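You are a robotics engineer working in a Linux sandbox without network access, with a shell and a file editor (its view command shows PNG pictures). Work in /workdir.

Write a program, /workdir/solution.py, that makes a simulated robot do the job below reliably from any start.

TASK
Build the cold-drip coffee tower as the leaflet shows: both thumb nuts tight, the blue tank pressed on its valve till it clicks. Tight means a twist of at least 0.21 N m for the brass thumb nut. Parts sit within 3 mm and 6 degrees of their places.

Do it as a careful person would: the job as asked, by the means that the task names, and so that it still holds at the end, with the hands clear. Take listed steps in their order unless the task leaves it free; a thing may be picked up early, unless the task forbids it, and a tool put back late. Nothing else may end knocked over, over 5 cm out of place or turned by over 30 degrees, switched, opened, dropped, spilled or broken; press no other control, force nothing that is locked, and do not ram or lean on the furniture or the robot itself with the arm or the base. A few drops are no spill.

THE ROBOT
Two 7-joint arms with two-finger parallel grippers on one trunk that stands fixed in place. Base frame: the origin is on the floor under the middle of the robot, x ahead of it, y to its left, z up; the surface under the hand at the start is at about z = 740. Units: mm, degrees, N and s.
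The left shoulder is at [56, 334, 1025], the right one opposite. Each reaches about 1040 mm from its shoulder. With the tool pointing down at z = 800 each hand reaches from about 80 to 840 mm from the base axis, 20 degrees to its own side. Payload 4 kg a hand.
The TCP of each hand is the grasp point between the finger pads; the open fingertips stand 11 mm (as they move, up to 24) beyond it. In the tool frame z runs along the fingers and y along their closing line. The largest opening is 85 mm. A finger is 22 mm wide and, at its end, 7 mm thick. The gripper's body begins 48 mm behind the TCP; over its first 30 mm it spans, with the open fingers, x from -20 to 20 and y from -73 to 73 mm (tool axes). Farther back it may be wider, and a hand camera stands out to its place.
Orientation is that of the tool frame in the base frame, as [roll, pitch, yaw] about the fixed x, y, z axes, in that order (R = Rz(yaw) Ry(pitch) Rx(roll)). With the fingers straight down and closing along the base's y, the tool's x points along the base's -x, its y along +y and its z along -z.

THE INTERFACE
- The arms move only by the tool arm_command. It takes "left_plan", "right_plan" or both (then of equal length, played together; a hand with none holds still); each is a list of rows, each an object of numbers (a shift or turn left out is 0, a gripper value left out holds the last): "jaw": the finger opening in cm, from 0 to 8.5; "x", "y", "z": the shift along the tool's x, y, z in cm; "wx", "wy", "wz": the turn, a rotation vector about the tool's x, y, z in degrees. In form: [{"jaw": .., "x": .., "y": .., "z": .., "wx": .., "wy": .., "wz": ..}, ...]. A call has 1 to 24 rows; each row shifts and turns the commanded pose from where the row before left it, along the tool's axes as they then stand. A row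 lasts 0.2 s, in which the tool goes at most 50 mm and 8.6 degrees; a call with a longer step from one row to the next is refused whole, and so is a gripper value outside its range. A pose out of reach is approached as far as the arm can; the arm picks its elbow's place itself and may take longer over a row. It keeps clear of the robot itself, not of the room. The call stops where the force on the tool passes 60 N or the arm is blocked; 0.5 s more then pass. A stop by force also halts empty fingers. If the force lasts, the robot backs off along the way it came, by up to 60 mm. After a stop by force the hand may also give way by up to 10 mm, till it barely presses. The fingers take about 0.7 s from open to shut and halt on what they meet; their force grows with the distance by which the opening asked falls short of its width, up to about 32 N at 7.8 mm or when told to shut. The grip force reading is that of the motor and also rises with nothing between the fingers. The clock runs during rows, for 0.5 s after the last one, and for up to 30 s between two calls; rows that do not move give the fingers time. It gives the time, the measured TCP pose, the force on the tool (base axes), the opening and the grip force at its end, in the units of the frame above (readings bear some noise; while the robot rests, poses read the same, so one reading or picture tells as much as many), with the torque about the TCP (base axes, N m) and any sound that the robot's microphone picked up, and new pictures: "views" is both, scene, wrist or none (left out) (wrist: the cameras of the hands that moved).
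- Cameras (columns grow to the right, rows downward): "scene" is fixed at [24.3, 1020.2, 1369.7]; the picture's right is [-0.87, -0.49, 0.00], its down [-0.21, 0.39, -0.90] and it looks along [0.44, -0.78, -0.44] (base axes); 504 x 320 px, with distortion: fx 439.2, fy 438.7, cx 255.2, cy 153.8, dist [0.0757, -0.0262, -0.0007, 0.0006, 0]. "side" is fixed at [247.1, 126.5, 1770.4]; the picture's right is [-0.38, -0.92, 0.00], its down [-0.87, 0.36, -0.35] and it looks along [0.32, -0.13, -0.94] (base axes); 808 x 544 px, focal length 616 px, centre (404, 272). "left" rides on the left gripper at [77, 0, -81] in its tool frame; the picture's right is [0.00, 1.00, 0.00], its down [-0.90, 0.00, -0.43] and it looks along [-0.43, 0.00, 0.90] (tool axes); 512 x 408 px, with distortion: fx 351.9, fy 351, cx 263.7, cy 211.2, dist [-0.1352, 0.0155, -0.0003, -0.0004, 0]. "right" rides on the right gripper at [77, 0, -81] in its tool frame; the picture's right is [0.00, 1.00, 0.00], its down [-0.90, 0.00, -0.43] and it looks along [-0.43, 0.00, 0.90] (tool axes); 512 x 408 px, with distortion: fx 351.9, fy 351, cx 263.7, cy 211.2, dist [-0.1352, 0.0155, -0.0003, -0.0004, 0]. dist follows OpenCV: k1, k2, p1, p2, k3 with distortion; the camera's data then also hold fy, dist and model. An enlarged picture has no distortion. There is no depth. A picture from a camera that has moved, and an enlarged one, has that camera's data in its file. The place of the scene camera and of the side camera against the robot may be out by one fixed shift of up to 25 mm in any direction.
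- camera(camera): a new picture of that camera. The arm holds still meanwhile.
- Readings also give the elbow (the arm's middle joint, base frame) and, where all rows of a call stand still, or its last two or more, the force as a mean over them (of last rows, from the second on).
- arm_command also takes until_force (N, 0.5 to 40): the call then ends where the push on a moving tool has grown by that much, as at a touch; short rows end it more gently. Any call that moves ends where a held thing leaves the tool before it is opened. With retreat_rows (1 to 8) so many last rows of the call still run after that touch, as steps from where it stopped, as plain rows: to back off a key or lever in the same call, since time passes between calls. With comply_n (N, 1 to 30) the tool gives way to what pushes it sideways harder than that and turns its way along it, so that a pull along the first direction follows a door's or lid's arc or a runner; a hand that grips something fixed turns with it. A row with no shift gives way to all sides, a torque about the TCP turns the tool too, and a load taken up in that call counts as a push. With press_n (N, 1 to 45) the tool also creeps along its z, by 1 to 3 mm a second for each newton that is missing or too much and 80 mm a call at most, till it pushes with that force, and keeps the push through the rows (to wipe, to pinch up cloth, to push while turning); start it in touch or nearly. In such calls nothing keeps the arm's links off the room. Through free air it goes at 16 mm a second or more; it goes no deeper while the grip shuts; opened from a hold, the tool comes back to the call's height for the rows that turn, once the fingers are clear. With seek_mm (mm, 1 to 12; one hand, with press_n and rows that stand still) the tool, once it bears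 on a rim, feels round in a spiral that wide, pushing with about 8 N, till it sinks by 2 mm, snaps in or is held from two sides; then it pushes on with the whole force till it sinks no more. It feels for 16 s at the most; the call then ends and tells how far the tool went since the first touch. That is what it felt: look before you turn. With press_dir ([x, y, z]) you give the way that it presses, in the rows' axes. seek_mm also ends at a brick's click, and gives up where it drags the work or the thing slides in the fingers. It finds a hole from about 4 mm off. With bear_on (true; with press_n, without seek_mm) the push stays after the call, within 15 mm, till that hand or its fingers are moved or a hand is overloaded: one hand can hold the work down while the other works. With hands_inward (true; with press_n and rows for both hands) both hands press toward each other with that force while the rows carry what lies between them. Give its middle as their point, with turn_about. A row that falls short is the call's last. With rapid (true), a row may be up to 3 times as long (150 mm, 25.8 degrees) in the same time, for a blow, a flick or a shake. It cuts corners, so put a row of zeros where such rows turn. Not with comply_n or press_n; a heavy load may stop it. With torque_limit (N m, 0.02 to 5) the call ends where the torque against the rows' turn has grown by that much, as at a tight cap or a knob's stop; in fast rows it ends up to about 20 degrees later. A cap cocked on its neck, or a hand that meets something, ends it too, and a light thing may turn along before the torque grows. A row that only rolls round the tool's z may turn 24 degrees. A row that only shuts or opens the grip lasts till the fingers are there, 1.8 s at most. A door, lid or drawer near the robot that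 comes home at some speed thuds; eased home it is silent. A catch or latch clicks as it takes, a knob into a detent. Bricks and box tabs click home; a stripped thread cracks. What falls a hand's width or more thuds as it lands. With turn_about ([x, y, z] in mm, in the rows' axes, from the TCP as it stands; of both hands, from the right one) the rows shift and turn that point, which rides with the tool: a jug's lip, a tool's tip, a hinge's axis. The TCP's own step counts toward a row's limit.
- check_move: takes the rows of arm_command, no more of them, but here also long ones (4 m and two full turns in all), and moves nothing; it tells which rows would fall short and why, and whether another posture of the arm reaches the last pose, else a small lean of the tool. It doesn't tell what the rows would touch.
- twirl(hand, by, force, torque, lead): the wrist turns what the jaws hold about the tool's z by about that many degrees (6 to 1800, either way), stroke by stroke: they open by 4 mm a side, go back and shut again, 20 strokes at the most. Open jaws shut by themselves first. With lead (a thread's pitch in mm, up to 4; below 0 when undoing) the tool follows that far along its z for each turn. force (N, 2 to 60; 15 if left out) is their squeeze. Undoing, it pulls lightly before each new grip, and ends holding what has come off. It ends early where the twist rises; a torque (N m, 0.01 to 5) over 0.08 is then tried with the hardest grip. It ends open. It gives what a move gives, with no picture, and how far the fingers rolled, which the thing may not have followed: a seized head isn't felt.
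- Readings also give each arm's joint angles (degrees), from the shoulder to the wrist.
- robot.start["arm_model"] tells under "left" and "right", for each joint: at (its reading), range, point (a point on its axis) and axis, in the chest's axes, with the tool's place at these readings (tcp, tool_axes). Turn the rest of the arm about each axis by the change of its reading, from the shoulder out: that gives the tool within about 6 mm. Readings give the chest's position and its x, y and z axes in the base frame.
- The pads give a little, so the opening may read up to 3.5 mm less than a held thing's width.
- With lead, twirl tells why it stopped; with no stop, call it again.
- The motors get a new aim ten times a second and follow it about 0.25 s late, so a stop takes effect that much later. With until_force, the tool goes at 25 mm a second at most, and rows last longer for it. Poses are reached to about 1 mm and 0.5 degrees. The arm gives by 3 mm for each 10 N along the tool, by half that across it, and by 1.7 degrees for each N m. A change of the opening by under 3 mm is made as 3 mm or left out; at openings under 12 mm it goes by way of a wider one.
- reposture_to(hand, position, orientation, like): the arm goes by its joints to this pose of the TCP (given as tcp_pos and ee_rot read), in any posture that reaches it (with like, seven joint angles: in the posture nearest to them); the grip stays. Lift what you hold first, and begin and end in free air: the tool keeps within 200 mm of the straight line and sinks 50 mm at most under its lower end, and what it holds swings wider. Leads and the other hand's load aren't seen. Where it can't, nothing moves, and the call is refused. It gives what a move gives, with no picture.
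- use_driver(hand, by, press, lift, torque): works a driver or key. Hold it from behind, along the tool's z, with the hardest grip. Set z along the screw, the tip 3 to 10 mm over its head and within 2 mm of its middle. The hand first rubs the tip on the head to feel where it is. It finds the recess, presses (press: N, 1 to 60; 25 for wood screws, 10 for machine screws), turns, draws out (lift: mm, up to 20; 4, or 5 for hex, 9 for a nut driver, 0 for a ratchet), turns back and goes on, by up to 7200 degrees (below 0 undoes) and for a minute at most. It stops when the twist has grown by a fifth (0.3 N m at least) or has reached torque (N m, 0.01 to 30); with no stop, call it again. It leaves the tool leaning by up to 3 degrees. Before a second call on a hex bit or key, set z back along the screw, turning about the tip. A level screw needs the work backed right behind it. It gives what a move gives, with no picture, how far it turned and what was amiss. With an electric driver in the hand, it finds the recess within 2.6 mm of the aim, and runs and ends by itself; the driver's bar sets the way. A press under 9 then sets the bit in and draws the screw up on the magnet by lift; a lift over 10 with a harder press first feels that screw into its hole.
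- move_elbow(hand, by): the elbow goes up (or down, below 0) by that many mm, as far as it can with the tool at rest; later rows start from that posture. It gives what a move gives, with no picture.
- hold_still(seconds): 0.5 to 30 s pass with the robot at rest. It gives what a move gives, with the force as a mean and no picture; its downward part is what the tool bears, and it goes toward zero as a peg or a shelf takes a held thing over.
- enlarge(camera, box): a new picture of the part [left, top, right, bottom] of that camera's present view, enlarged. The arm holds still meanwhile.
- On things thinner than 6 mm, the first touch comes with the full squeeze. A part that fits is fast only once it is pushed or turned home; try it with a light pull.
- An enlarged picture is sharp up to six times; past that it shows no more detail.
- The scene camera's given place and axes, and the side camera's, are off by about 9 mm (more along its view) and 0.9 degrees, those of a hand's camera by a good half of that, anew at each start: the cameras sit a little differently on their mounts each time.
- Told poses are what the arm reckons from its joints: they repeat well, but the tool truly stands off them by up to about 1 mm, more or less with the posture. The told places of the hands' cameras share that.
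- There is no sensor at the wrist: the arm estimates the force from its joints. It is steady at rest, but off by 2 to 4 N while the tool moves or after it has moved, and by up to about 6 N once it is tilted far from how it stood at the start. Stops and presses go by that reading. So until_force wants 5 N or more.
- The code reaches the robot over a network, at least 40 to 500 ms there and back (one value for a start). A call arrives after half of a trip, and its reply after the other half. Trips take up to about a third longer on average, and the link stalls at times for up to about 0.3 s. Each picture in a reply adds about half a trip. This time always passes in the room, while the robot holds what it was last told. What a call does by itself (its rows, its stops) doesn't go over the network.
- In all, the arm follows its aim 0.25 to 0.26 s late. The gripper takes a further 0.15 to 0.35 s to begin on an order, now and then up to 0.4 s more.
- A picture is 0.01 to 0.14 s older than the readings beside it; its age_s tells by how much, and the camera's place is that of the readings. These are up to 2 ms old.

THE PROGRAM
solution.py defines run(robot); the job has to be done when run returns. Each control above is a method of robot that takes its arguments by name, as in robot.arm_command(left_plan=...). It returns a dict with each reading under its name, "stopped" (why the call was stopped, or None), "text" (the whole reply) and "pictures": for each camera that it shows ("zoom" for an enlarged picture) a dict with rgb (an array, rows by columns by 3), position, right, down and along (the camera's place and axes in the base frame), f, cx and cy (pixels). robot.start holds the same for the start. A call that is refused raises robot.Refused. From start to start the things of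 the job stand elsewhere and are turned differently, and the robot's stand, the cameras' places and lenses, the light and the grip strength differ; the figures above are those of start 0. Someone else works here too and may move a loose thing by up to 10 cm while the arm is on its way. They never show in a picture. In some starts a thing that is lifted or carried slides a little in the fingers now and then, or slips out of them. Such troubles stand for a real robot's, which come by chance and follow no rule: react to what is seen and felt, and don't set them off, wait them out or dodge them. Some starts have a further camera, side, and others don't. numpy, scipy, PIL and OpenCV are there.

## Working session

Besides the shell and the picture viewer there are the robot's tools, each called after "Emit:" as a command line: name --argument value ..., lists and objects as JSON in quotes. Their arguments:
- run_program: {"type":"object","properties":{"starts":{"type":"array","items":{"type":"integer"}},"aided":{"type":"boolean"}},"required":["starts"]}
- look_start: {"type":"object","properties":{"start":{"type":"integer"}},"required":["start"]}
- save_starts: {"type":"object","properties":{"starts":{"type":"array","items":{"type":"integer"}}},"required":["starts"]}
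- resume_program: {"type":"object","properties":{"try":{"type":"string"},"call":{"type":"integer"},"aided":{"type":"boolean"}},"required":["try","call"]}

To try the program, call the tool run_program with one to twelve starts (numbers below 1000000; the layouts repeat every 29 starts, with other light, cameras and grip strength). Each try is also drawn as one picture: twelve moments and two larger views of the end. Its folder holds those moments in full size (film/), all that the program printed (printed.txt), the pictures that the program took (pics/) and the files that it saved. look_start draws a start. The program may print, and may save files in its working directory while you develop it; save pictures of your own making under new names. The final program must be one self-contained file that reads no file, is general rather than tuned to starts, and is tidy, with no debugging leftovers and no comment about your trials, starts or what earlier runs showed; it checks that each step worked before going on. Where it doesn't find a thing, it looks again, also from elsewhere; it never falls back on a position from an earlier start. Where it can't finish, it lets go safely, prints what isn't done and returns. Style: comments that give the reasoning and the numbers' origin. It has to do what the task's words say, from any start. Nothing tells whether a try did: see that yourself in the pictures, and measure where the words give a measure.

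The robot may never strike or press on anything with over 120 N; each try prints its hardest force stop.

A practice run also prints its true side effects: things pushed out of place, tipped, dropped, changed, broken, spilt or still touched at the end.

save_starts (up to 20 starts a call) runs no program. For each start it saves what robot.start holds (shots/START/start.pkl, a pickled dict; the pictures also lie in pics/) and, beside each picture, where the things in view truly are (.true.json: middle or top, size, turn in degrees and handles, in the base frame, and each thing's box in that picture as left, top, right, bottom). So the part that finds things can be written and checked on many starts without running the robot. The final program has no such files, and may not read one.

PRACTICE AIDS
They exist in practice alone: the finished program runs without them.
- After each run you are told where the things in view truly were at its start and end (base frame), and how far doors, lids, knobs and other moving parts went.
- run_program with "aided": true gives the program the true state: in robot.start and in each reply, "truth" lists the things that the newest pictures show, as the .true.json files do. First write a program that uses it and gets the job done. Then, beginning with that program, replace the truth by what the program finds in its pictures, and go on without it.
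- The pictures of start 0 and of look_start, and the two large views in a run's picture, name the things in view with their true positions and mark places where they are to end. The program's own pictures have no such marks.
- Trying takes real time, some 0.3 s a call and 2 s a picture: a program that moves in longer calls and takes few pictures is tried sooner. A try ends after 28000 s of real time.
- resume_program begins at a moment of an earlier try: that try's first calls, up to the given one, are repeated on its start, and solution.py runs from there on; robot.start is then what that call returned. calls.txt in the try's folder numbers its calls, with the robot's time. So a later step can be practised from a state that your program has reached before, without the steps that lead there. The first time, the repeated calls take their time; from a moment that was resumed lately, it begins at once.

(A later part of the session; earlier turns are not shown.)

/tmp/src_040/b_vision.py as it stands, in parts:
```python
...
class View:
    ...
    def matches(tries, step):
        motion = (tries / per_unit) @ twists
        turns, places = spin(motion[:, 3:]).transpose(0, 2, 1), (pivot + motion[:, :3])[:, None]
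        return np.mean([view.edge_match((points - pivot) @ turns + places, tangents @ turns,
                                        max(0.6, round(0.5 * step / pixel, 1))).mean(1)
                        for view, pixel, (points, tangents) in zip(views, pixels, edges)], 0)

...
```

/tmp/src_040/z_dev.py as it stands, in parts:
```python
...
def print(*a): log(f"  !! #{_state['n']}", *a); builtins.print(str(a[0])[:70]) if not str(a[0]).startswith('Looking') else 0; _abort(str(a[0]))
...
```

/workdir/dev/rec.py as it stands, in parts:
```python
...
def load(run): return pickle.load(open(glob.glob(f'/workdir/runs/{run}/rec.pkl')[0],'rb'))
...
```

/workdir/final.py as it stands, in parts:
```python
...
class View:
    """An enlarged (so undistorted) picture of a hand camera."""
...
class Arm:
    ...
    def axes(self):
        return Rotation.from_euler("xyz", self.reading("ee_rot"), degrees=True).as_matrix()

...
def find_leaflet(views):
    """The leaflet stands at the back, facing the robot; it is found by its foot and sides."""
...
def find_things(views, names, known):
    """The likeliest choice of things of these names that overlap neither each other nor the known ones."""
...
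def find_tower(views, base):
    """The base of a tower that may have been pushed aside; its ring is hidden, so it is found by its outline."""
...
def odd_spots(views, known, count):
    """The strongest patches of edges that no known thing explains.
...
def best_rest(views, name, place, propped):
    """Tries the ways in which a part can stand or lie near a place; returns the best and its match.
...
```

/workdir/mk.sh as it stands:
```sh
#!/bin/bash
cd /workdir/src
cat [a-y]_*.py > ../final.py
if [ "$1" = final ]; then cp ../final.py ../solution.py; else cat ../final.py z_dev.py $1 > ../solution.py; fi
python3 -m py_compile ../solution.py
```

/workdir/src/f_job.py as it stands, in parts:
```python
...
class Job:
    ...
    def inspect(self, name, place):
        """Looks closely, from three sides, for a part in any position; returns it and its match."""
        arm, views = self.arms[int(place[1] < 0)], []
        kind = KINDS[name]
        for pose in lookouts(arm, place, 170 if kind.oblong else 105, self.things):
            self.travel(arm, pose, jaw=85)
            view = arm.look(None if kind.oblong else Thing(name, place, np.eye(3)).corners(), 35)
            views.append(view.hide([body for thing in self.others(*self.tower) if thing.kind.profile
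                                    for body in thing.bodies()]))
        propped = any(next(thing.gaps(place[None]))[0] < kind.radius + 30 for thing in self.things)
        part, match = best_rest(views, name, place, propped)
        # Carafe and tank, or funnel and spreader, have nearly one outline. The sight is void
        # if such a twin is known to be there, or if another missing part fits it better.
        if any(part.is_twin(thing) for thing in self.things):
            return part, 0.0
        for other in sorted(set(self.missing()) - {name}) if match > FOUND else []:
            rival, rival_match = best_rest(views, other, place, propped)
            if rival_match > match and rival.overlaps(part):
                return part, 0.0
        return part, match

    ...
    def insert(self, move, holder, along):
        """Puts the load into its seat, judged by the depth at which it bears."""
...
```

```bash
cd /workdir; cat src/b_vision.py; cat dev/rec.py; cat runs/040_start130/pics/131_zoom.json; free -m; dmesg 2>/dev/null | tail -5
```

```text
# ------------------------------------------------------------------ vision

SLIDE = np.eye(6)[:2]           # twists (shift, turn) of a round thing on a level
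SLIDE_TURN = np.eye(6)[[0, 1, 5]]
FOUND = 0.5                     # the least edge match of a thing that is there: a quarter of its edges


class View:
    """An enlarged (so undistorted) picture of a hand camera."""

    def __init__(self, picture, arm):
        self.arm, self.rgb = arm, picture["rgb"]
        self.focal, self.centre = picture["f"], np.array([picture["cx"], picture["cy"]])
        self.told_place = np.array(picture["position"], float)
        self.told_axes = np.array([picture[k] for k in ("right", "down", "along")], float)
        self.clear = np.ones(self.rgb.shape[:2], np.float32)
        for side in (1, -1):
            finger = finger_points(arm.opening, side)
            self.hide([arm.to_world(finger[(finger[:, 2] > -50) & (abs(finger[:, 1]) >= arm.opening / 2)])])

    @property
    def eye(self):
        return self.told_place + self.arm.mount[:3] @ self.told_axes

    def project(self, points):
        axes = spin(self.arm.mount[3:]) @ self.told_axes
        local = (points - self.eye) @ axes.T
        return self.focal * local[..., :2] / np.maximum(local[..., 2:], 1) + self.centre

    def hide(self, bodies):
        """Marks the parts of the picture that bodies with these corners cover."""
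        self.clear, self.fields = self.clear.copy(), {}
        for corners in bodies:
            hull = cv2.convexHull(np.clip(self.project(corners), -9000, 9000).astype(np.int32))
            cv2.fillConvexPoly(self.clear, hull, 0)
        return self

    def sample(self, image, pixels):
        flat = pixels.reshape(-1, pixels.shape[-2], 2).astype(np.float32)
        rows = [cv2.remap(image, flat[i:i + 30000], None, cv2.INTER_LINEAR) for i in range(0, len(flat), 30000)]
        return np.concatenate(rows).reshape(pixels.shape[:-1] + image.shape[2:])

    def edge_field(self, blur):
        """Edge directions as double-angle vectors, so that grain averages to nothing.

        Each edge is divided by the edge energy round it. Clear glass then counts as
        much as black plastic, whatever the light.
        """
        if 0 not in self.fields:
            image = cv2.GaussianBlur(self.rgb.astype(np.float32), (0, 0), 0.8)
            gx, gy = cv2.Scharr(image, -1, 1, 0) / 32, cv2.Scharr(image, -1, 0, 1) / 32
            xx, yy, xy = (gx * gx).sum(2), (gy * gy).sum(2), (gx * gy).sum(2)
            around = cv2.GaussianBlur(xx + yy, (0, 0), 3) + 3 * np.median(xx + yy) + 0.5
            self.fields[0] = np.dstack([xx - yy, 2 * xy]) * (self.clear / around)[..., None]
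        if blur not in self.fields:
            self.fields[blur] = cv2.GaussianBlur(self.fields[0], (0, 0), blur)
        return self.fields[blur]

    def edge_match(self, points, tangents, blur=0):
        """How well an edge runs through each point: about 2 on a clean one, 0 on none."""
        pixels = self.project(points)
        dx, dy = np.moveaxis(self.project(points + 0.2 * tangents) - pixels, -1, 0)
        found = self.sample(self.edge_field(blur), pixels)
        return (found[..., 0] * (dy * dy - dx * dx) - found[..., 1] * 2 * dx * dy) / (dx * dx + dy * dy + 1e-9)

    def circle_match(self, radius):
        """For each pixel, how well an edge runs round it at that many pixels."""
        y, x = np.mgrid[-int(radius) - 1:int(radius) + 2, -int(radius) - 1:int(radius) + 2]
        squared = x * x + y * y + 1e-6
        ring = np.maximum(0, 1 - abs(np.sqrt(squared) - radius))
        return sum(cv2.filter2D(self.edge_field(0.6)[..., i], -1, ring * wave / squared / ring.sum())
                   for i, wave in enumerate((x * x - y * y, 2 * x * y)))

    def shows(self, points):
        """The share of the points that are in the picture and not hidden."""
        return self.sample(self.clear, self.project(points)).mean()

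    def colour(self, points):
        """The median log colour of the points in view, as green, red/green, blue/green."""
        pixels = self.project(points)
        seen = self.sample(self.rgb, pixels)[self.sample(self.clear, pixels) > 0.99]
        if len(seen) < 4:
            return np.full(3, np.nan)
        red, green, blue = np.median(np.log(seen + 12.0), 0)  # the 12 tames the grain in black
        return np.array([green, red - green, blue - green])

    def tint(self, thing):
        """A thing's colour against the table round it, which cancels exposure and cast."""
        x, radius, z = thing.kind.face
        out = thing.footing() - thing.place
        return (self.colour(thing.to_world([x, 0, z] + radius * heading(spaced(0, 345, 15))))
                - self.colour(thing.place + out + 22 * unit(out)))


def fit(views, thing, twists, spans):
    """Moves a model along the given twists till its edges lie on those in the views.

    Returns the moved thing and its mean edge match, which is low if it is mostly hidden.
    """
    edges = [thing.edges(view.eye) for view in views]
    pivot = edges[0][0].mean(0)
    pixels = [np.linalg.norm(pivot - view.eye) / view.focal for view in views]  # their size there
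    # Turns count by how far they move the thing's rim.
    per_unit = np.hypot(np.linalg.norm(twists[:, :3], axis=1),
                        np.radians(thing.kind.radius) * np.linalg.norm(twists[:, 3:], axis=1))
    spans = np.array(spans) * per_unit

    def matches(tries, step):
        motion = (tries / per_unit) @ twists
        turns, places = spin(motion[:, 3:]).transpose(0, 2, 1), (pivot + motion[:, :3])[:, None]
        return np.mean([view.edge_match((points - pivot) @ turns + places, tangents @ turns,
                                        max(0.6, round(0.5 * step / pixel, 1))).mean(1)
                        for view, pixel, (points, tangents) in zip(views, pixels, edges)], 0)

    # A coarse search, whose best few peaks and the first guess are each refined.
    step = max(1.0, 1.5 * min(pixels), (np.prod(2 * spans) / 1500) ** (1 / len(spans)))
    ticks = [np.arange(-n, n + 1) * step for n in np.ceil(spans / step)]
    tries = grid(*ticks)
    score = matches(tries, step)
    peaks = np.flatnonzero(score == maximum_filter(score.reshape([len(t) for t in ticks]), 3).ravel())
    best = np.vstack([0 * spans, tries[peaks[np.argsort(-score[peaks])[:3]]]])
    while step > 0.3 * min(pixels):
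        step /= 2
        tries = best[:, None] + grid(*[[-step, 0, step]] * len(spans))
        score = matches(np.vstack(tries), step).reshape(len(best), -1)
        best = tries[np.arange(len(best)), score.argmax(1)]
    motion = best[(score.max(1) - 0.1 * np.linalg.norm(best / spans.max(), axis=1)).argmax()] / per_unit @ twists
    turn = spin(motion[3:])
    found = replace(thing, place=pivot + motion[:3] + turn @ (thing.place - pivot), axes=turn @ thing.axes)
    total = seen = count = 0
    for view in views:
        points, tangents = found.edges(view.eye)
        total += view.edge_match(points, tangents, 0.6).sum()
        seen += view.sample(view.clear, view.project(points)).sum()
        count += len(points)
    return found, total / max(seen, 0.35 * count)


# The hand's turn against the arm, its height, and its shift back and aside from a mark.
# Near and far sights part a turn of the camera from a shift; sights in the picture's
# corners give its roll and its shift along the view.
CALIBRATION_POSES = ((-105, 100, 60, 0), (-105, 110, 0, 60), (-105, 270, 0, 0),
                     (0, 270, 40, 110), (0, 270, 40, -110), (0, 100, 0, 0),
                     (105, 100, 60, 0), (105, 110, 0, -60), (105, 270, 0, 0))


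def solve_mount(arm, mark, views):
    """Sets the mount and the mark's place so that all sights agree; False if they don't."""
    middle = mark.kind.rims[0][2] * UP
    for span in (13, 2, 1):  # at first the told mount's error, seen from 270 mm, is searched
        sights = []
        for view in views:
            found, match = fit([view], mark, np.eye(6)[:3], [span, span, span / 2])
            if match > FOUND:
                centre = found.to_world(middle)
                sights.append((view, view.project(centre), np.linalg.norm(centre - view.eye)))
        if len(sights) < len(views) - 2:
            break

        def misses(x):
            arm.mount, point = x[:6], np.append(x[6:], TABLE) + middle
            rows = [np.append((view.project(point) - pixel) * distance / view.focal,
                              0.2 * (np.linalg.norm(point - view.eye) - distance))  # size gives distance less well
                    for view, pixel, distance in sights]
            return np.concatenate(rows + [x[:3] * 0.03, x[3:6] * 0.2])  # a weak pull to the told mount

        result = least_squares(misses, np.append(arm.mount, mark.place[:2]), loss="soft_l1", f_scale=0.3)
        arm.mount, mark.place = result.x[:6], np.append(result.x[6:], TABLE)
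    else:
        if np.percentile(abs(result.fun), 90) < 0.6:
            return True
    arm.mount = np.zeros(6)
    return False
import pickle,sys,glob,types,numpy as np,cv2
sys.path.insert(0,'/workdir')
import importlib, final as S
np.set_printoptions(precision=2,suppress=True,linewidth=220)
def load(run): return pickle.load(open(glob.glob(f'/workdir/runs/{run}/rec.pkl')[0],'rb'))
def view(r,mount=None):
    v=S.View.__new__(S.View); v.rgb=cv2.imdecode(r['jpg'],1); v.focal=r['f']; v.centre=r['c']; v.told_place=r['place']; v.told_axes=r['axes']; v.fields={}
    v.clear=cv2.imdecode(r['clear'],0).astype(np.float32); v.arm=types.SimpleNamespace(mount=r.get('mount',np.zeros(6)) if mount is None else mount,name=r['hand']); return v
def draw(v,things,text=''):
    im=(v.rgb*(0.6+0.4*v.clear[...,None])).astype(np.uint8)[...,::-1].copy()
    for t in things:
        for u in v.project(t.edges(v.eye)[0]):
            if abs(u).max()<3000: cv2.circle(im,tuple((u*8).round().astype(int)),8,(0,255,0),-1,cv2.LINE_AA,3)
    cv2.putText(im,text,(4,18),0,0.55,(0,0,255),2); return im
def sheet(ims,cols=4,scale=1,out='/workdir/pics/a.png'):
    ims=ims+[0*ims[0]]*(-len(ims)%cols)
    cv2.imwrite(out,cv2.resize(np.vstack([np.hstack(ims[i:i+cols]) for i in range(0,len(ims),cols)]),None,fx=scale,fy=scale,interpolation=cv2.INTER_AREA))
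if __name__=='__main__':
    ims=[]
    for a in sys.argv[1:]:
        run,ns=a.split(':'); R=load(run)
        for n in ns.split(','):
            r=[r for r in R['fits'] if r['n']==int(n)][-1]
            ims.append(draw(view(r),[S.Thing(r['name'],*r['found'])],f"{run} #{n} {r['match']:.2f}"))
    sheet(ims,4,0.9)
{"position": [500.7, -130.3, 1187.3], "right": [-0.0003, -1.0, -0.0026], "down": [-1.0, 0.0003, 0.0016], "along": [-0.0016, 0.0026, -1.0], "f": 302.6, "cx": 264.8, "cy": 212.6, "age_s": 0.035}               total        used        free      shared  buff/cache   available
Mem:            3984         358        3412          13         442        3625
Swap:              0           0           0
```

```bash
cd /workdir; cat src/c_arm.py
```

```text
# --------------------------------------------------------------------- arm

MAX_STRETCH = 727.0  # shoulder to wrist; the elbow is then still bent by 17 degrees


class Arm:
    """One arm with its gripper and camera.

    Rows are relative, so a move to a pose starts from the measured one. That is
    right in free air only; in contact the arm is shifted by given amounts.
    """

    def __init__(self, robot, name, readings):
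        self.robot, self.name, self.readings = robot, name, readings
        self.side = 1 if name == "left" else -1
        self.shoulder = shoulder_of(self.side)[:2]
        self.mount = np.zeros(6)  # the camera's true shift and turn, in its own axes
        self.load = None          # the thing in the fingers
        self.origin = None        # the pose in which it was gripped
        self.least = 0.0          # the opening under which it is gone
        self.hold = None          # its place and axes in the tool frame
        self.bias = np.zeros(3)   # how far a sight of it in the air is off, in that frame
        self.match = 0.0          # its edge match when it was gripped
        self.clicked = False      # whether a click was heard since then
        lens = robot.start["pictures"][name]
        self.lens = lens
        self.lens_place = (np.array(lens["position"]) - self.place) @ self.axes
        self.lens_axes = np.array([lens[k] for k in ("right", "down", "along")]) @ self.axes

    def reading(self, key):
        return self.readings[f"{self.name}_{key}"]

    @property
    def place(self):
        return np.array(self.reading("tcp_pos"), float)

    @property
    def axes(self):
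        return Rotation.from_euler("xyz", self.reading("ee_rot"), degrees=True).as_matrix()

    @property
    def pose(self):
        axes = self.axes
        return np.append(self.place, np.degrees([np.arctan2(axes[0, 1], -axes[1, 1]),
                                                 np.arctan2(axes[2, 0], -axes[2, 2])]))

    @property
    def opening(self):
        return self.reading("width")

    @property
    def holding(self):
        return self.load is not None and self.opening > self.least

    def to_world(self, points):
        return self.place + points @ self.axes.T

    def held(self):
        """Where the load is now."""
        place, axes = self.hold
        return replace(self.load, place=self.to_world(place), axes=self.axes @ axes)

    def load_points(self):
        """The load's corners in the tool frame, as a list that is empty without one."""
        return [(self.held().corners() - self.place) @ self.axes] if self.load else []

    def take(self, thing, least):
        self.load, self.origin, self.least, self.clicked = thing, self.pose, least, False
        self.note_hold(thing)

    def note_hold(self, thing):
        self.hold = (thing.place - self.place) @ self.axes, self.axes.T @ thing.axes

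    def call(self, control, **arguments):
        try:
            reply = getattr(self.robot, control)(**arguments)
        except self.robot.Refused as refusal:
            raise Trouble(f"the {self.name} arm refused a move: {refusal}") from None
        self.readings.update(reply)
        self.clicked |= bool(re.search("heard:.*(snap|click)", reply["text"]))
        return reply

    def play(self, frames, jaw=None, **options):
        """Runs through (place, axes) frames, the first being where the tool is.

        Returns why the arm stopped, or None.
        """
        rows = []
        for (place, axes), (next_place, next_axes) in zip(frames, frames[1:]):
            shift = (next_place - place) @ axes / 10
            turn = Rotation.from_matrix(axes.T @ next_axes).as_rotvec(degrees=True)
            rows.append(dict(zip(("x", "y", "z", "wx", "wy", "wz"), map(float, [*shift, *turn]))))
        if jaw is not None:
            rows[0]["jaw"] = float(jaw) / 10
        for first in range(0, len(rows), 24):
            reply = self.call("arm_command", **{f"{self.name}_plan": rows[first:first + 24]}, **options)
            if reply["stopped"]:
                return reply["stopped"]
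        return None

    def follow(self, path, speed=40.0, **options):
        """Follows a list of poses, the first being the present one, easing in and out.

        The speed is in mm a row. It and the 7 degrees stay under a row's limits of 50 and 8.6.
        """
        path = np.array(path, float)
        steps = np.diff(path, axis=0)
        rows = np.maximum(np.linalg.norm(steps[:, :3], axis=1) / speed, np.linalg.norm(steps[:, 3:], axis=1) / 7)
        clock = np.append(0, np.cumsum(rows + 1e-6))
        pace = np.ones(1) / 3
        while pace.sum() < clock[-1]:
            ramp = np.arange(1, len(pace) + 2) / 3
            pace = np.minimum(1, np.minimum(ramp, ramp[::-1]))
        ticks = np.cumsum(pace) * clock[-1] / pace.sum()
        poses = np.stack([np.interp(ticks, clock, column) for column in path.T], -1)
        return self.play([(self.place, self.axes), *zip(poses[:, :3], tool_axes(poses))], **options)

    def move_to(self, pose, **options):
        start = self.pose
        start[3] = pose[3] + wrap(start[3] - pose[3])
        return self.follow([start, pose], **options)

    def shift(self, vector, speed=30.0, **options):
        count = int(np.ceil(np.linalg.norm(vector) / speed + 1e-6))
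        return self.play([(self.place + vector * i / count, self.axes) for i in range(count + 1)], **options)

    def settle(self, pose):
        """Brings the tool within 0.3 mm of a pose.

        The joints stick for steps under about 1 mm, so each correction is made at the
        end of a 4 mm swing that always comes from the same side.
        """
        goal = tool_axes(pose)
        swing = 4 * heading(self.bearing(pose) + 135) + 4 * UP
        for attempt in range(7):
            miss = pose[:3] - self.place
            twist = Rotation.from_matrix(goal @ self.axes.T).as_rotvec(degrees=True)
            if np.hypot(*miss[:2]) < 0.3 and abs(miss[2]) < 1 and np.linalg.norm(twist) < 0.3:
                return
            if np.linalg.norm(miss) > 20 or np.linalg.norm(twist) > 6:
                raise Trouble(f"the {self.name} arm does not get to its place")
            gain = 0.7 if attempt else 1.0
            away = self.place + swing, spin(UP) @ self.axes
            self.play([(self.place, self.axes), away, away,
                       (self.place + gain * miss, spin(gain * twist) @ self.axes)])

    def seek(self):
        """Feels round for the hole that the load has just missed, pressing straight down."""
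        start = self.place
        self.play([(start, self.axes)] * 2, press_n=10, seek_mm=4, press_dir=(-UP @ self.axes).tolist())
        if start[2] - self.place[2] < 1:  # it has found none, and may have drawn the holder aside
            self.shift((start - self.place) * [1, 1, 0])

    def set_jaw(self, opening):
        return self.play([(self.place, self.axes)] * 2, jaw=opening)

    def bearing(self, pose):
        return np.degrees(np.arctan2(pose[..., 1] - self.shoulder[1], pose[..., 0] - self.shoulder[0]))

    def distance(self, pose):
        return np.linalg.norm(pose[..., :2] - self.shoulder, axis=-1)

    def reposture(self, pose):
        """Goes to a pose by the joints, into the posture that the planner counts on, if there is a way."""
        angles = Rotation.from_matrix(tool_axes(pose)).as_euler("xyz", degrees=True)
        with suppress(Trouble):
            self.call("reposture_to", hand=self.name, position=pose[:3].tolist(), orientation=angles.tolist(),
                      like=posture(self.side, pose)[0].tolist())

    def look(self, points=None, margin=0.0):
        """A picture of all that the camera sees, or enlarged round the given points."""
        size = np.array(self.lens["rgb"].shape[1::-1], float)
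        low, high = np.zeros(2), size
        if points is not None:
            local = ((points - self.place) @ self.axes - self.lens_place) @ self.lens_axes.T
            local[:, 2] = np.maximum(local[:, 2], 20)
            pixels = cv2.projectPoints(local, np.zeros(3), np.zeros(3), np.array(
                [[self.lens["f"], 0, self.lens["cx"]], [0, self.lens["fy"], self.lens["cy"]], [0, 0, 1]]),
                np.array(self.lens["dist"], float))[0][:, 0]
            pad = margin * self.lens["f"] / local[:, 2].mean()
            low, high = np.clip(pixels.min(0) - pad, 0, size), np.clip(pixels.max(0) + pad, 0, size)
            half = size / 2 * np.clip(((high - low) / size).max(), 1 / 6, 1)  # sharp up to six times
            middle = np.clip((low + high) / 2, half, size - half)
            low, high = middle - half, middle + half
        reply = self.robot.enlarge(camera=self.name, box=[*map(float, low), *map(float, high)])
        return View(reply["pictures"]["zoom"], self)
```

```bash
cd /workdir; cat > dev/replay130.py <<'E'
import sys,json,types,time,resource,numpy as np,cv2,faulthandler
faulthandler.enable(); faulthandler.dump_traceback_later(100,exit=True)
sys.path.insert(0,'/workdir'); import final as S
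from PIL import Image
np.set_printoptions(precision=1,suppress=True)
d='/workdir/runs/040_start130/pics/'
M={'left':np.array([-0.01,1.33,-11.29,-0.41,0,-0.08]),'right':np.array([-0.44,3.38,-2.98,-0.4,0.75,-0.21])}
views=[]
for i,n in enumerate((114,117,119,121,125,127,129,131)):
    j=json.load(open(d+f'{n}_zoom.json')); j['rgb']=np.array(Image.open(d+f'{n}_zoom.png').convert('RGB'))
    ax=np.array([j[k] for k in('right','down','along')]); print(n,j['position'])
    h='left' if j['position'][1]>0 else 'right'
    la=np.array([[0,1,0],[-.9026,0,-.4305],[-.4305,0,.9026]]); axes=ax.T@la; place=np.array(j['position'])-axes@[77,0,-81]
    arm=types.SimpleNamespace(mount=M[h],opening=85.3,name=h,to_world=lambda p,place=place,axes=axes:place+p@axes.T)
    views.append(S.View(j,arm))
t=time.time()
things=[S.find_leaflet(views)]; print(time.time()-t)
things+=S.find_things(views,['base'],things); print(time.time()-t)
things+=S.find_things(views,[s[0] for s in S.STEPS]+['tube'],things); print(time.time()-t)
for x in things: print(x.name,x.place)
print(resource.getrusage(0).ru_maxrss/1e3)
E
OMP_NUM_THREADS=1 timeout 200 python dev/replay130.py; cat dev/lg.sh; ls -la --time-style=full-iso runs/040_start129 runs/040_start131 runs/040_start130 | head -50
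```

```text
114 [498.3, 401.9, 1188.3]
117 [768.2, 400.2, 1187.1]
119 [768.1, 131.4, 1187.6]
121 [497.6, 131.6, 1187.1]
125 [499.9, -400.5, 1187.1]
127 [769.2, -398.8, 1186.4]
129 [769.2, -129.5, 1186.0]
131 [500.7, -130.3, 1187.3]
1.6401543617248535
5.895179986953735
12.485409021377563
leaflet [ 863. -112.  740.]
base [623.8 -40.3 740. ]
carafe [ 771.  -126.1  740. ]
cup [764.5  59.8 740. ]
dark board [546.3 189.4 740. ]
filter [930.3 144.  740. ]
funnel [496.7   9.  740. ]
lid [ 552.6 -207.4  740. ]
nut [ 409. -104.  740.]
nut [ 444.  -286.6  740. ]
pale board [ 643.8 -285.3  740. ]
spreader [702.2 239.8 740. ]
tank [ 755.4 -283.8  740. ]
tube [ 500.3 -378.5  740. ]
valve [ 730.5 -421.   740. ]
579.3
#!/bin/bash
# short digest of the logs of a run; misses of a search are only counted
for d in /workdir/runs/$1*; do echo "#### $(basename $d)"; grep -E "!!|dragged|inspect|== DROP|SHUNT|TRUTH|tilt [1-9][0-9]*->|Error|^end|False|leant|seek moved|blocked|passed its limit" $d/log.txt | grep -v "!!.*The tower stands" | sed 's/the [a-z]* arm stopped on its way\( up\)\?: stopped in row [0-9]* ([a-z ]*): the held thing left the tool.*/SLIP/; /on its way\( up\)\?: the held thing left/d; s/Looking again: //; s/ arm_command//; s/ F \[[^]]*\] \[[^]]*\]//; s/ time: .*//; s/\.0\b//g; s/\. / /g; s/\.\]/]/g; s/  */ /g; s/ 740\]/]/; s/ [0-9]*s m=/ m=/; s/inspect/ins/; s/ row [0-9]* at//; s/ low -\?0\(\.[0-9]\)\? / /' | awk '/ ins .* m=0\.[0-4]/{k++; next} {if(k){printf " (%d misses)\n",k; k=0} print}' | grep -vE "ins .* tilt [0-3] .* tilt 0( dyaw.*)?$" | uniq -f2 | cut -c1-${2:-130} | head -${3:-45}; done
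runs/040_start129:
total 11576
drwxr-xr-x   4 agent agent     4096 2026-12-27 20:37:57.147148467 +0000 .
drwxr-xr-x 150 agent agent     4096 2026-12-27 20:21:33.091118041 +0000 ..
-rw-r--r--   1 agent agent    12907 1970-01-01 00:00:00.000000000 +0000 calls.txt
drwxr-xr-x   2 agent agent     4096 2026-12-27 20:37:57.087148465 +0000 film
-rw-r--r--   1 agent agent  1511194 1970-01-01 00:00:00.000000000 +0000 film.png
-rw-r--r--   1 agent agent    17901 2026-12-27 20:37:28.115147569 +0000 log.txt
drwxr-xr-x   2 agent agent    12288 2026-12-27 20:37:26.218670710 +0000 pics
-rw-r--r--   1 agent agent       66 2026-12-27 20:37:28.115147569 +0000 printed.txt
-rw-r--r--   1 agent agent 10160678 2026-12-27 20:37:28.127147570 +0000 rec.pkl
-rw-r--r--   1 agent agent   109596 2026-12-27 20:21:15.196261675 +0000 solution.py

runs/040_start130:
total 1752
drwxr-xr-x   4 agent agent    4096 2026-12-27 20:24:51.583124178 +0000 .
drwxr-xr-x 150 agent agent    4096 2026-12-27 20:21:33.091118041 +0000 ..
-rw-r--r--   1 agent agent    2245 1970-01-01 00:00:00.000000000 +0000 calls.txt
drwxr-xr-x   2 agent agent    4096 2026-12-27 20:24:50.435124143 +0000 film
-rw-r--r--   1 agent agent 1658142 1970-01-01 00:00:00.000000000 +0000 film.png
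-rw-r--r--   1 agent agent     823 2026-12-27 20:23:17.195121260 +0000 log.txt
drwxr-xr-x   2 agent agent    4096 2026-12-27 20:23:38.494306638 +0000 pics
-rw-r--r--   1 agent agent       0 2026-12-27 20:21:00.108714605 +0000 printed.txt
-rw-r--r--   1 agent agent  109596 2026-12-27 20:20:59.834447444 +0000 solution.py

runs/040_start131:
total 9268
drwxr-xr-x   4 agent agent    4096 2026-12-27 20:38:02.771148641 +0000 .
drwxr-xr-x 150 agent agent    4096 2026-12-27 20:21:33.091118041 +0000 ..
-rw-r--r--   1 agent agent   11561 1970-01-01 00:00:00.000000000 +0000 calls.txt
drwxr-xr-x   2 agent agent    4096 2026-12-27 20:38:02.715148639 +0000 film
-rw-r--r--   1 agent agent 1501086 1970-01-01 00:00:00.000000000 +0000 film.png
-rw-r--r--   1 agent agent   16352 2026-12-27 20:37:31.584607693 +0000 log.txt
drwxr-xr-x   2 agent agent   12288 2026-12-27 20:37:29.434308707 +0000 pics
-rw-r--r--   1 agent agent      66 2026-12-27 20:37:31.584607693 +0000 printed.txt
-rw-r--r--   1 agent agent 7817223 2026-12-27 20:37:31.599147677 +0000 rec.pkl
-rw-r--r--   1 agent agent  109596 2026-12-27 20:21:00.802367777 +0000 solution.py
```

```bash
cd /workdir; cat > dev/mem.py <<'E'
import sys,json,types,time,resource,numpy as np,cv2,tracemalloc
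sys.path.insert(0,'/workdir'); import final as S
from PIL import Image
np.set_printoptions(precision=1,suppress=True)
rss=lambda:round(resource.getrusage(0).ru_maxrss/1e3)
print('import',rss())
exec(open('/workdir/dev/replay130.py').read().split("np.set_printoptions(precision=1,suppress=True)")[1].split('t=time.time()')[0].replace("; print(n,j['position'])",""))
print('views',rss())
tracemalloc.start()
def pk(s):
    c,p=tracemalloc.get_traced_memory(); print(s,round(c/1e6),round(p/1e6),rss(),round(time.process_time(),1)); tracemalloc.reset_peak()
things=[S.find_leaflet(views)]; pk('leaflet')
things+=S.find_things(views,['base'],things); pk('base')
things+=S.find_things(views,[s[0] for s in S.STEPS]+['tube'],things); pk('things')
for x in things: print(x.name,x.place,end='; ')
print()
S.find_tower(views,things[1]); pk('tower')
S.odd_spots(views,things,16); pk('odd')
for n in ('tank','dark board'):
    S.best_rest(views[:3],n,np.array([546,189,740.]),True); pk('best_rest')
E
OMP_NUM_THREADS=1 timeout 300 python dev/mem.py; sed -n 330,738p src/f_job.py
```

```text
import 97
views 113
leaflet 13 48 169 2.3
base 14 436 581 6.9
things 14 188 581 15.3
leaflet [ 863. -112.  740.]; base [623.8 -40.3 740. ]; carafe [ 771.  -126.1  740. ]; cup [764.5  59.8 740. ]; dark board [546.3 189.4 740. ]; filter [930.3 144.  740. ]; funnel [496.7   9.  740. ]; lid [ 552.6 -207.4  740. ]; nut [ 409. -104.  740.]; nut [ 444.  -286.6  740. ]; pale board [ 643.8 -285.3  740. ]; spreader [702.2 239.8 740. ]; tank [ 755.4 -283.8  740. ]; tube [ 500.3 -378.5  740. ]; valve [ 730.5 -421.   740. ]; 
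tower 88 260 581 19.5
odd 88 111 581 19.9
best_rest 106 170 581 34.6
best_rest 106 633 810 51.4
        # There has to be room for the start of the next swing too.
        for needed in [pitch] + [SWING[-2] if tilt > 0 else SWING[0]] * bool(tilt):
            poses = np.array([grip_pose(goal, goal.yaw, needed) for goal in goals]).reshape(-1, 5)
            costs += rate_poses(arm.side, poses, [part.width, open_width(part)], self.others(part))
        return min(zip(costs, goals), key=lambda option: option[0], default=(np.inf, part))

    def plan_turn(self, part):
        """The move that brings a fallen part nearest to upright.

        The closing line lies across the part, so its tilt changes as much as the hand's
        pitch. If it lies badly for that, it is first laid down in a better place.
        """
        foot, on_end = -part.axes[:, 2], part.tilt > 170
        turns = np.arange(0, 360, 15) if on_end else np.array([0, 180])
        azimuths, pitches = grid(angle_about(heading(0), foot * [1, 1, 0], UP) + turns, SWING).T
        signs = np.sign(pitches if on_end else heading(azimuths) @ foot)
        picks = {arm: self.wariness(arm, part.middle, azimuths) + rate_poses(
            arm.side, grip_pose(part, azimuths, pitches), [part.width, open_width(part)],
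            self.others(part), self.under(part)) for arm in self.arms}
        moves = [Move(np.inf)]
        for tilt in (0, *part.kind.rests):
            ends = pitches + signs * (tilt - part.tilt)
            for arm, costs in picks.items():
                costs = np.where((ends > SWING[0] - 2) & (ends < SWING[-1] + 2), costs, np.inf)
                for i in np.argsort(costs + abs(ends) / 12)[:min(3, np.isfinite(costs).sum())]:
                    cost, goal = self.plan_lay(arm, part, signs[i] * tilt, ends[i])
                    moves.append(Move(costs[i] + cost, arm, pitches[i], azimuths[i], goal.yaw, goal))
            if any(np.isfinite(move.cost) for move in moves):
                break
        return min(moves, key=lambda move: move.cost)

    def plan_shunt(self, part):
        """For a part that is too hemmed in for a proper grip: any grip round its middle, and a place in the open."""
        things, best = self.others(part), Shunt(np.inf)
        spots, score = self.free_spots(part)
        pitches, lifts = grid(PITCHES[::2], [-6, 0, 4, 8]).T
        for arm in self.arms:
            grips = []
            for azimuth in part.yaw + np.arange(0, 360, 15):
                across = (part.corners() - part.middle) @ heading(azimuth + 90)
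                width, middle = np.ptp(across), part.middle + (across.min() + across.max()) / 2 * heading(azimuth + 90)
                if width < 76:
                    poses = pad_pose(middle + lifts[:, None] * UP, azimuth, pitches, width, part.bottom + 2)
                    costs = rate_poses(arm.side, poses, [width, width + 10], things)
                    costs += self.wariness(arm, part.middle, azimuth) + lifts / 4 + width / 4
                    grips.append((costs.min(), width + 10, poses[costs.argmin()]))
            cost, opening, start = min(grips, key=lambda grip: grip[0], default=(np.inf, 0, None))
            for spot in spread_out(spots, score + self.awkwardness(arm, spots), 8) if np.isfinite(cost) else []:
                for azimuth in arm.bearing(spot) + np.array([-60, 0, 60]):
                    turn, foot = spin((azimuth - start[3]) * UP), np.append(part.middle[:2], part.bottom)
                    end = np.r_[np.append(spot[:2], TABLE) + turn @ (start[:3] - foot), azimuth, start[4]]
                    total = cost + rate_poses(arm.side, end[None], [opening], things)[0]
                    if total < best.cost:
                        best = Shunt(total, arm, opening, start, end, standing(part.name, spot))
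        return best

    def plan_rescue(self, part):
        """The next move toward having a part stand free on the table."""
        move = self.plan_turn(part) if part.fallen else self.plan_relay(part, self.rate_picks(part))
        return move if move.cost < 60 else min(move, self.plan_shunt(part), key=lambda m: m.cost)

    def plan(self, part, seat, holder):
        """The next move of a part: into its seat, or to a spot from where that is possible."""
        if part.astray and not part.is_at(seat):
            return self.plan_rescue(part)
        starts, ends = self.rate_picks(part), self.rate(seat, [part], [holder])
        move = best_move(starts, ends, seat, part.kind.lean)
        if move.cost > 12 and not part.astray:
            relay = self.plan_relay(part, starts, (ends, part.kind.lean))
            if relay.cost + 3 < move.cost:
                move = relay
        if all(np.isinf(costs).all() for _, costs in starts.values()):
            return self.plan_shunt(part)
        return move

    # ------------------------------------------------------ pick and place

    def approach(self, part, move):
        """Brings the open fingers down round a part, after a look from above."""
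        arm, turn = move.arm, move.azimuth - part.yaw
        self.travel(arm, grip_pose(part, move.azimuth, np.clip(move.pitch, 0, 44)),
                    jaw=open_width(part, skew(part, move.azimuth)))
        self.update(arm, part, 6)
        pose = grip_pose(part, part.yaw + turn, move.pitch)
        self.travel(arm, pose)
        if arm.move_to(pose, speed=10, until_force=12):
            raise Trouble(f"the hand met something on its way down to the {part.name}")

    def shut(self, arm, part):
        arm.set_jaw(0)
        if abs(arm.opening - part.width + 1) > 3.5:  # the pads give by about 1 mm
            raise Trouble(f"the fingers shut to {arm.opening} mm on the {part.name}")

    def grip(self, part, move):
        arm, turn = move.arm, move.azimuth - part.yaw
        self.approach(part, move)
        self.update(arm, part, 3, needed=not part.astray)  # the fingers may hide most of a fallen part
        arm.settle(grip_pose(part, part.yaw + turn, move.pitch))
        self.shut(arm, part)
        swing = skew(part, arm.pose[3])
        part.axes = spin(swing * UP) @ part.axes
        # On the table its height is known, which pins its place in the hand better than
        # its size in the picture does. The difference serves for the sights in the air.
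        arm.match = self.update(arm, part, 3 + abs(swing) / 2, needed=not part.astray)
        arm.take(part, part.width - 5)
        free = fit([arm.look(part.corners(), 8)], part, np.eye(6)[:3], [0.5] * 3)[0]
        arm.bias = (free.place - part.place) @ arm.axes

    def pick(self, part, move):
        self.grip(part, move)
        self.withdraw(move.arm)

    def sight_load(self, arm):
        """The load as a look shows it, or None; it may have slid or swung in the fingers."""
        held, (x, y, z) = arm.held(), arm.axes.T
        twists = np.block([[np.array([x, z, 0 * y, y, 0 * y]), np.array([0 * y, 0 * y, y, 0 * y, z])]])
        view = arm.look(held.corners(), 10)
        # A board that was gripped askew may still come square when it leaves the table.
        found, match = fit([view], held, *((SLIDE_TURN, [2, 2, 5]) if held.kind.oblong else (SLIDE, [1, 1])))
        if match > 0.7 * arm.match and np.linalg.norm(found.place - held.place) < 0.7 and not held.kind.oblong:
            return held
        least = max(0.55 * arm.match, FOUND)  # its edges may be fainter against the tower than on the table
        if match > least:
            held.place = held.place + y * ((found.place - held.place) @ y)  # the fingers may give to one side
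            held.axes = found.axes
        held.place = held.place + arm.axes @ arm.bias
        count, match = 5 if held.kind.oblong else 4, 0.0
        for spans in ([1, 1, 1], [6, 8, 10], [12, 18, 25]):  # along the pads and round the closing line
            if match < 0.8 * arm.match:
                wider = fit([view], fit([view], held, twists[:3], spans)[0], twists[:count], [0.5] * count)
                if wider[1] > 1.1 * match:
                    found, match = wider
        return replace(found, place=found.place - arm.axes @ arm.bias) if match > least else None

    def check_hold(self, arm):
        seen = self.sight_load(arm)
        if seen:
            arm.note_hold(seen)
        elif not arm.load.astray:
            raise Trouble(f"the {arm.load.name} is not seen clearly in the fingers")

    def pose_for(self, arm, goal, azimuth):
        """The pose at which the load is at the goal, tilted as the goal is."""
        place, axes = arm.hold
        pitch = np.arctan2(axes[0, 2], -axes[2, 2]) + np.arctan2(-heading(azimuth) @ goal.axes[:, 2], goal.axes[2, 2])
        pose = np.array([0, 0, 0, azimuth, wrap(np.degrees(pitch))])
        pose[3] -= skew(goal, Thing(goal.name, place, tool_axes(pose) @ axes).yaw)
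        pose[:3] = goal.place - tool_axes(pose) @ place
        return pose

    def lower(self, arm, pose, lead):
        """Lowers the load till it bears; returns how far it then is above the pose."""
        force = 7  # the least that the arm's force estimate can tell from its own friction
        for _ in range(4):
            before = arm.place[2]
            stopped = arm.shift((pose[2] - 6 - before) * UP, speed=2.5, until_force=force)
            short = arm.place[2] - pose[2]
            stuck, entered = before - arm.place[2] < 1, short < lead - 3
            if short < 2 or "blocked" in str(stopped) or (stuck and (not entered or force > 7)):
                break
            if entered:  # in its guide but sticking
                force = 13
        if not arm.holding:
            raise Trouble(f"the {arm.load.name} left the fingers")
        return short

    def hover(self, arm, goal, azimuth, lead):
        """Brings the load just over its goal; returns the pose that puts it there."""
        self.travel(arm, moved(self.pose_for(arm, goal, azimuth), (lead + 8) * UP))
        self.check_hold(arm)
        pose = self.pose_for(arm, goal, azimuth)
        arm.move_to(np.r_[pose[:2], arm.place[2], pose[3:]])
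        stopped = arm.move_to(moved(pose, (lead + 8) * UP), speed=10, until_force=12)
        if stopped:
            raise Trouble(f"the {goal.name} was stopped on its way down: {stopped}")
        arm.settle(moved(pose, (lead + 4) * UP))
        return pose

    def let_go(self, arm):
        part, arm.load = arm.load, None
        arm.set_jaw(min(85, arm.opening + (4.5 if part.name == "filter" else 13)))  # wider would wedge in the cup
        self.withdraw(arm)

    def put_down(self, arm, pose):
        """Sets the load down by feel, with the hand in about that pose."""
        self.travel(arm, moved(pose, 25 * UP))
        arm.move_to(np.r_[pose[:2], arm.place[2], pose[3:]])
        arm.move_to(moved(pose, 25 * UP), speed=10, until_force=12)
        self.lower(arm, pose, 20)
        self.let_go(arm)

    def relay(self, part, move):
        """Carries a part to another place on the table."""
        arm, unsure = move.arm, part.astray or isinstance(move, Shunt)
        if isinstance(move, Shunt):
            self.travel(arm, move.start, jaw=move.opening)
            if arm.move_to(move.start, speed=10, until_force=10):
                raise Trouble(f"the hand met something on its way down to the {part.name}")
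            arm.set_jaw(0)
            arm.take(part, 4)
            if not arm.holding:
                raise Trouble(f"the fingers missed the {part.name}")
            self.put_down(arm, move.end)
        else:
            self.pick(part, move)
            lead = 14 * unsure  # after a swing, the pads' corners may touch first
            if not -4 < self.lower(arm, self.hover(arm, move.goal, move.end_azimuth, lead), lead) < 4 + lead:
                raise Trouble(f"the {part.name} did not meet the table")
            self.relocate(part, move.goal)
            self.let_go(arm)
        if unsure:
            self.things.remove(part)
            if not self.search(part.name, [np.append(move.goal.middle[:2], TABLE)]):
                self.survey()

    @contextmanager
    def recovering(self, part, move):
        """After trouble with a move, empties the hand and finds out how things stand."""
        try:
            yield
        except Trouble as trouble:
            print(f"Looking again: {trouble}.")
            arm = move.arm
            self.mishaps.append((arm, arm.pose))
            if arm.holding:  # where it was picked is the one place known to be free
                with suppress(Trouble):
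                    self.put_down(arm, arm.origin if part.astray else self.pose_for(arm, part, arm.origin[3]))
            if arm.holding:
                raise
            hints = [np.append(arm.held().middle[:2], TABLE)] if arm.load else []
            if move.goal and move.goal.astray:  # it may have dropped into its seat
                hints.append(move.goal.place - THREAD * UP * (move.goal.name == "nut"))
            if part and part not in self.tower and not part.astray:  # so that it gets a close look
                self.things = self.others(part)
            arm.load = None
            arm.set_jaw(min(85, arm.opening + 6))
            self.withdraw(arm)
            self.survey(hints)

    # ------------------------------------------------------------ assembly

    def seat_on(self, name, holder, along):
        """A part's place, aimed a little against its holder's drift from the base.

        Each joint has about 1 mm of play, which over three storeys could add up to 3 mm.
        """
        drift = (holder.place - self.base.place)[:2]
        aim = holder.to_world([along, 0, 0])[:2] - drift / max(2, np.linalg.norm(drift) / 0.7)
        return standing(name, aim, holder.yaw, KINDS[name].seat)

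    def insert(self, move, holder, along):
        """Puts the load into its seat, judged by the depth at which it bears."""
        arm, part = move.arm, move.arm.load
        kind = part.kind
        slack = min(3, kind.lead / 2)  # on the seat's rim it is short by the whole lead

        def sink():
            short = self.lower(arm, pose, kind.lead)
            seen = short > slack and self.sight_load(arm)  # it may only have slid in the fingers
            return seen.place[2] - seat.place[2] if seen else short

        for _ in range(2):
            if not kind.oblong:
                # Held back a little, the load leaves the camera a view of its seat.
                pose = self.pose_for(arm, self.seat_on(part.name, holder, along), move.end_azimuth)
                self.travel(arm, moved(pose, (kind.lead + 50) * UP - 35 * heading(pose[3])))
                self.update(arm, holder, 7)
            seat = self.seat_on(part.name, holder, along)
            if part.name == "nut":  # the board has nearly as much play on its post as the nut's chamfer takes up
                stud = standing("stud", seat.place)
                self.update(arm, stud, 3, needed=False)
                seat.place[:2] = stud.place[:2]
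            pose = self.hover(arm, seat, move.end_azimuth, kind.lead)
            short = sink()
            if short > slack:
                arm.seek()
                short = sink()
            if -3 < short <= slack:
                break
            self.withdraw(arm)
        else:
            raise Trouble(f"the {part.name} does not go into its seat")
        if part.name == "nut":
            self.tighten(arm, part, seat)
            return
        self.relocate(part, seat)
        self.let_go(arm)
        self.update(arm, part, 3)
        if not part.is_at(seat):
            raise Trouble(f"the {part.name} is not in its seat")
        if part.name == "tank":
            self.press_home(arm, part)
        self.tower.append(part)

    def press_home(self, arm, tank):
        """Presses the tank down by its rim till it clicks.

        That takes over 20 N, at which it would slide in a grip. Opened to 48 mm, the
        fingertips' low edges bear on two opposite points of the rim, so the push is straight.
        """
        pose = arm.pose
        x, _, z = tool_axes(pose).T
        pose[:3] = tank.to_world(UP * tank.kind.top) + 11 * (pose[4] > 2) * x - tip_length(48) * z
        for force, depth in ((32, 26), (40, 30), (40, 34)):  # most of the depth is the arm's give
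            if not arm.clicked:
                arm.move_to(np.r_[pose[:2], arm.place[2], pose[3:]], jaw=48)
                arm.settle(moved(pose, 4 * UP))
                arm.shift(-depth * UP, speed=1.5, until_force=force)
                # Leaving the rim counts as losing a held thing, which stops the first rise.
                if arm.shift((depth + 10) * UP, speed=8):
                    arm.shift(15 * UP)
        if not arm.clicked:
            raise Trouble("the tank does not click")

    def tighten(self, arm, nut, seat, depth=0.0):
        """Runs a gripped nut down its thread till the wrist feels well over the 0.21 N m asked for.

        Left to itself, twirl winds the wrist to its limit and the elbow swings far
        enough to drag the tower. So each stroke is centred on the wrist's middle.
        """
        top, bearing = moved(arm.pose, depth * UP), arm.bearing(arm.pose)
        arm.load = None  # on its thread it must not be lifted

        def stroke(by, torque):
            nonlocal depth
            start = arm.pose
            start[3] = bearing + wrap(start[3] - bearing)
            arm.follow([start, np.r_[top[:2], top[2] - np.clip(depth, 0, THREAD), bearing + by / 2, 0]])
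            reply = arm.call("twirl", hand=arm.name, by=by, force=15, torque=torque, lead=np.copysign(THREAD_PITCH, by))
            depth += np.copysign(reply["fingers rolled"], by) / 360 * THREAD_PITCH
            if arm.opening < nut.width - 5:
                raise Trouble("the nut is not between the fingers")
            return "torque asked for" in str(reply["stopped"])

        # If the fingers roll on and on, they are too weak for 0.3 N m.
        if any(stroke(STROKE, 0.3 if depth < THREAD + 2 else 0.25) for _ in range(26)) and depth > THREAD - 2:
            stroke(20, 0.4)  # a margin for the wrist's own friction, up to 0.1 N m
            nut.place, nut.axes = seat.place - THREAD * UP, seat.axes
            self.tower.append(nut)
            arm.set_jaw(open_width(nut))
            self.withdraw(arm)
            return
        for _ in range(int(THREAD / THREAD_PITCH * 360 / STROKE) + 3):
            stroke(-STROKE, 1)
        arm.set_jaw(0)
        arm.load = nut
        raise Trouble("the nut does not run down its thread")

    def install(self, name, holder_name, along):
        count = len(self.tower)
        for _ in range(14):
            holder = self.named(holder_name)
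            seat = self.seat_on(name, holder, along)
            part = self.loose(seat)
            if part.is_at(seat) and name not in ("nut", "tank"):
                self.tower.append(part)
                return
            move = self.plan(part, seat, holder)
            if not np.isfinite(move.cost):
                raise Trouble(f"no hand can bring the {name} to its place")
            with self.recovering(part, move):
                if move.goal is not seat:
                    self.relay(part, move)
                elif name == "nut" and part.is_at(seat):
                    self.grip(part, move)
                    self.tighten(move.arm, part, seat, seat.place[2] - part.place[2])
                else:
                    if part.kind.oblong:  # a board in the hand hides the posts
                        self.measure_posts(move)
                    self.pick(part, move)
                    self.insert(move, holder, along)
            if len(self.tower) > count:
                return
        raise Trouble(f"the {name} could not be put in place")

    # ----------------------------------------------------- the base's place

    def stretches(self, base):
        """How far the nearer arm has to stretch for upright work on each post and between them."""
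        spots = base.to_world([[x, 0, 260] for x in (-POST, 0, POST)])
        return np.min([posture(arm.side, np.c_[spots, np.zeros((3, 2))])[1] for arm in self.arms], 0)

    def plan_drag(self):
        """The drag that does most for the reach: its move, the post, its stages and the parts in its way."""
        def excess(base):
            return np.maximum(self.stretches(base) - MAX_STRETCH + 18, 0).sum()

        base, options = self.base, []
        for along, pull, swing in grid([-POST, POST], spaced(0, 150, 15), spaced(-42, 42, 6)):
            stages = barrow_stages(base, np.sign(along), pull, swing)
            if excess(stages[-1]) < 0.8 * excess(base) and self.inset(stages[-1].place[None]) > 0:
                swept = np.vstack([stage.footing() for stage in stages[1:]])
                gaps = {thing: next(thing.gaps(swept))[0].min() for thing in self.others(base)}
                blockers = [thing for thing, gap in gaps.items() if gap < 12]
                if not {"tube", "leaflet"} & {thing.name for thing in blockers}:
                    cost = 5 * excess(stages[-1]) + pull + 2 * abs(swing) + 80 * len(blockers)
                    options.append((cost, along, stages, blockers))
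        for _, along, stages, blockers in sorted(options, key=lambda option: option[0])[:40]:
            posts, moves = [post_of(stage, along) for stage in stages], [Move(np.inf)]
            for arm in self.arms:
                azimuths, costs = rate_grips(arm.side, posts[0], self.things)
                costs += rate_grips(arm.side, posts[-1], [*self.others(base), stages[-1]])[1]
                i, j = np.unravel_index(costs.argmin(), costs.shape)
                moves.append(Move(costs[i, j], arm, PITCHES[i], azimuths[j]))
            move = min(moves, key=lambda m: m.cost)
            if move.arm:
                return move, posts, stages, blockers
        raise Trouble("the base is too far off to build on, and cannot be drawn nearer")
```

```bash
cd /workdir; cat > /tmp/e1.py <<'E'
import sys; sys.path.insert(0,'/tmp'); from ed import sub
sub('b_vision.py',
("""        flat = pixels.reshape(-1, pixels.shape[-2], 2).astype(np.float32)
        rows = [cv2.remap(image, flat[i:i + 30000], None, cv2.INTER_LINEAR) for i in range(0, len(flat), 30000)]
        return np.concatenate(rows).reshape(pixels.shape[:-1] + image.shape[2:])
""","""        flat = pixels.reshape(-1, pixels.shape[-2], 2).astype(np.float32)
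        return cv2.remap(image, flat, None, cv2.INTER_LINEAR).reshape(pixels.shape[:-1] + image.shape[2:])
"""),
("""        if blur not in self.fields:
            self.fields[blur]""","""        if blur not in self.fields:
            if len(self.fields) > 4:  # each takes 1.7 MB, and a survey has up to 18 views
                self.fields = {0: self.fields[0]}
            self.fields[blur]"""),
("""    def matches(tries, step):
        motion""","""    def matches(tries, step):
        if len(tries) > 400:  # in batches, to spare memory
            return np.concatenate([matches(half, step) for half in np.array_split(tries, 2)])
        motion"""))
E
python /tmp/e1.py; ./mk.sh; OMP_NUM_THREADS=1 timeout 300 python dev/mem.py
```

```text
import 98
views 113
leaflet 13 48 170 2.1
base 60 93 218 6.4
things 82 108 235 13.9
leaflet [ 863. -112.  740.]; base [623.8 -40.3 740. ]; carafe [ 771.  -126.1  740. ]; cup [764.5  59.8 740. ]; dark board [546.3 189.4 740. ]; filter [930.3 144.  740. ]; funnel [496.7   9.  740. ]; lid [ 552.6 -207.4  740. ]; nut [ 409. -104.  740.]; nut [ 444.  -286.6  740. ]; pale board [ 643.8 -285.3  740. ]; spreader [702.2 239.8 740. ]; tank [ 755.4 -283.8  740. ]; tube [ 500.3 -378.5  740. ]; valve [ 730.5 -421.   740. ]; 
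tower 111 139 274 17.4
odd 111 134 274 17.8
best_rest 71 131 274 31.0
best_rest 74 84 274 44.4
```

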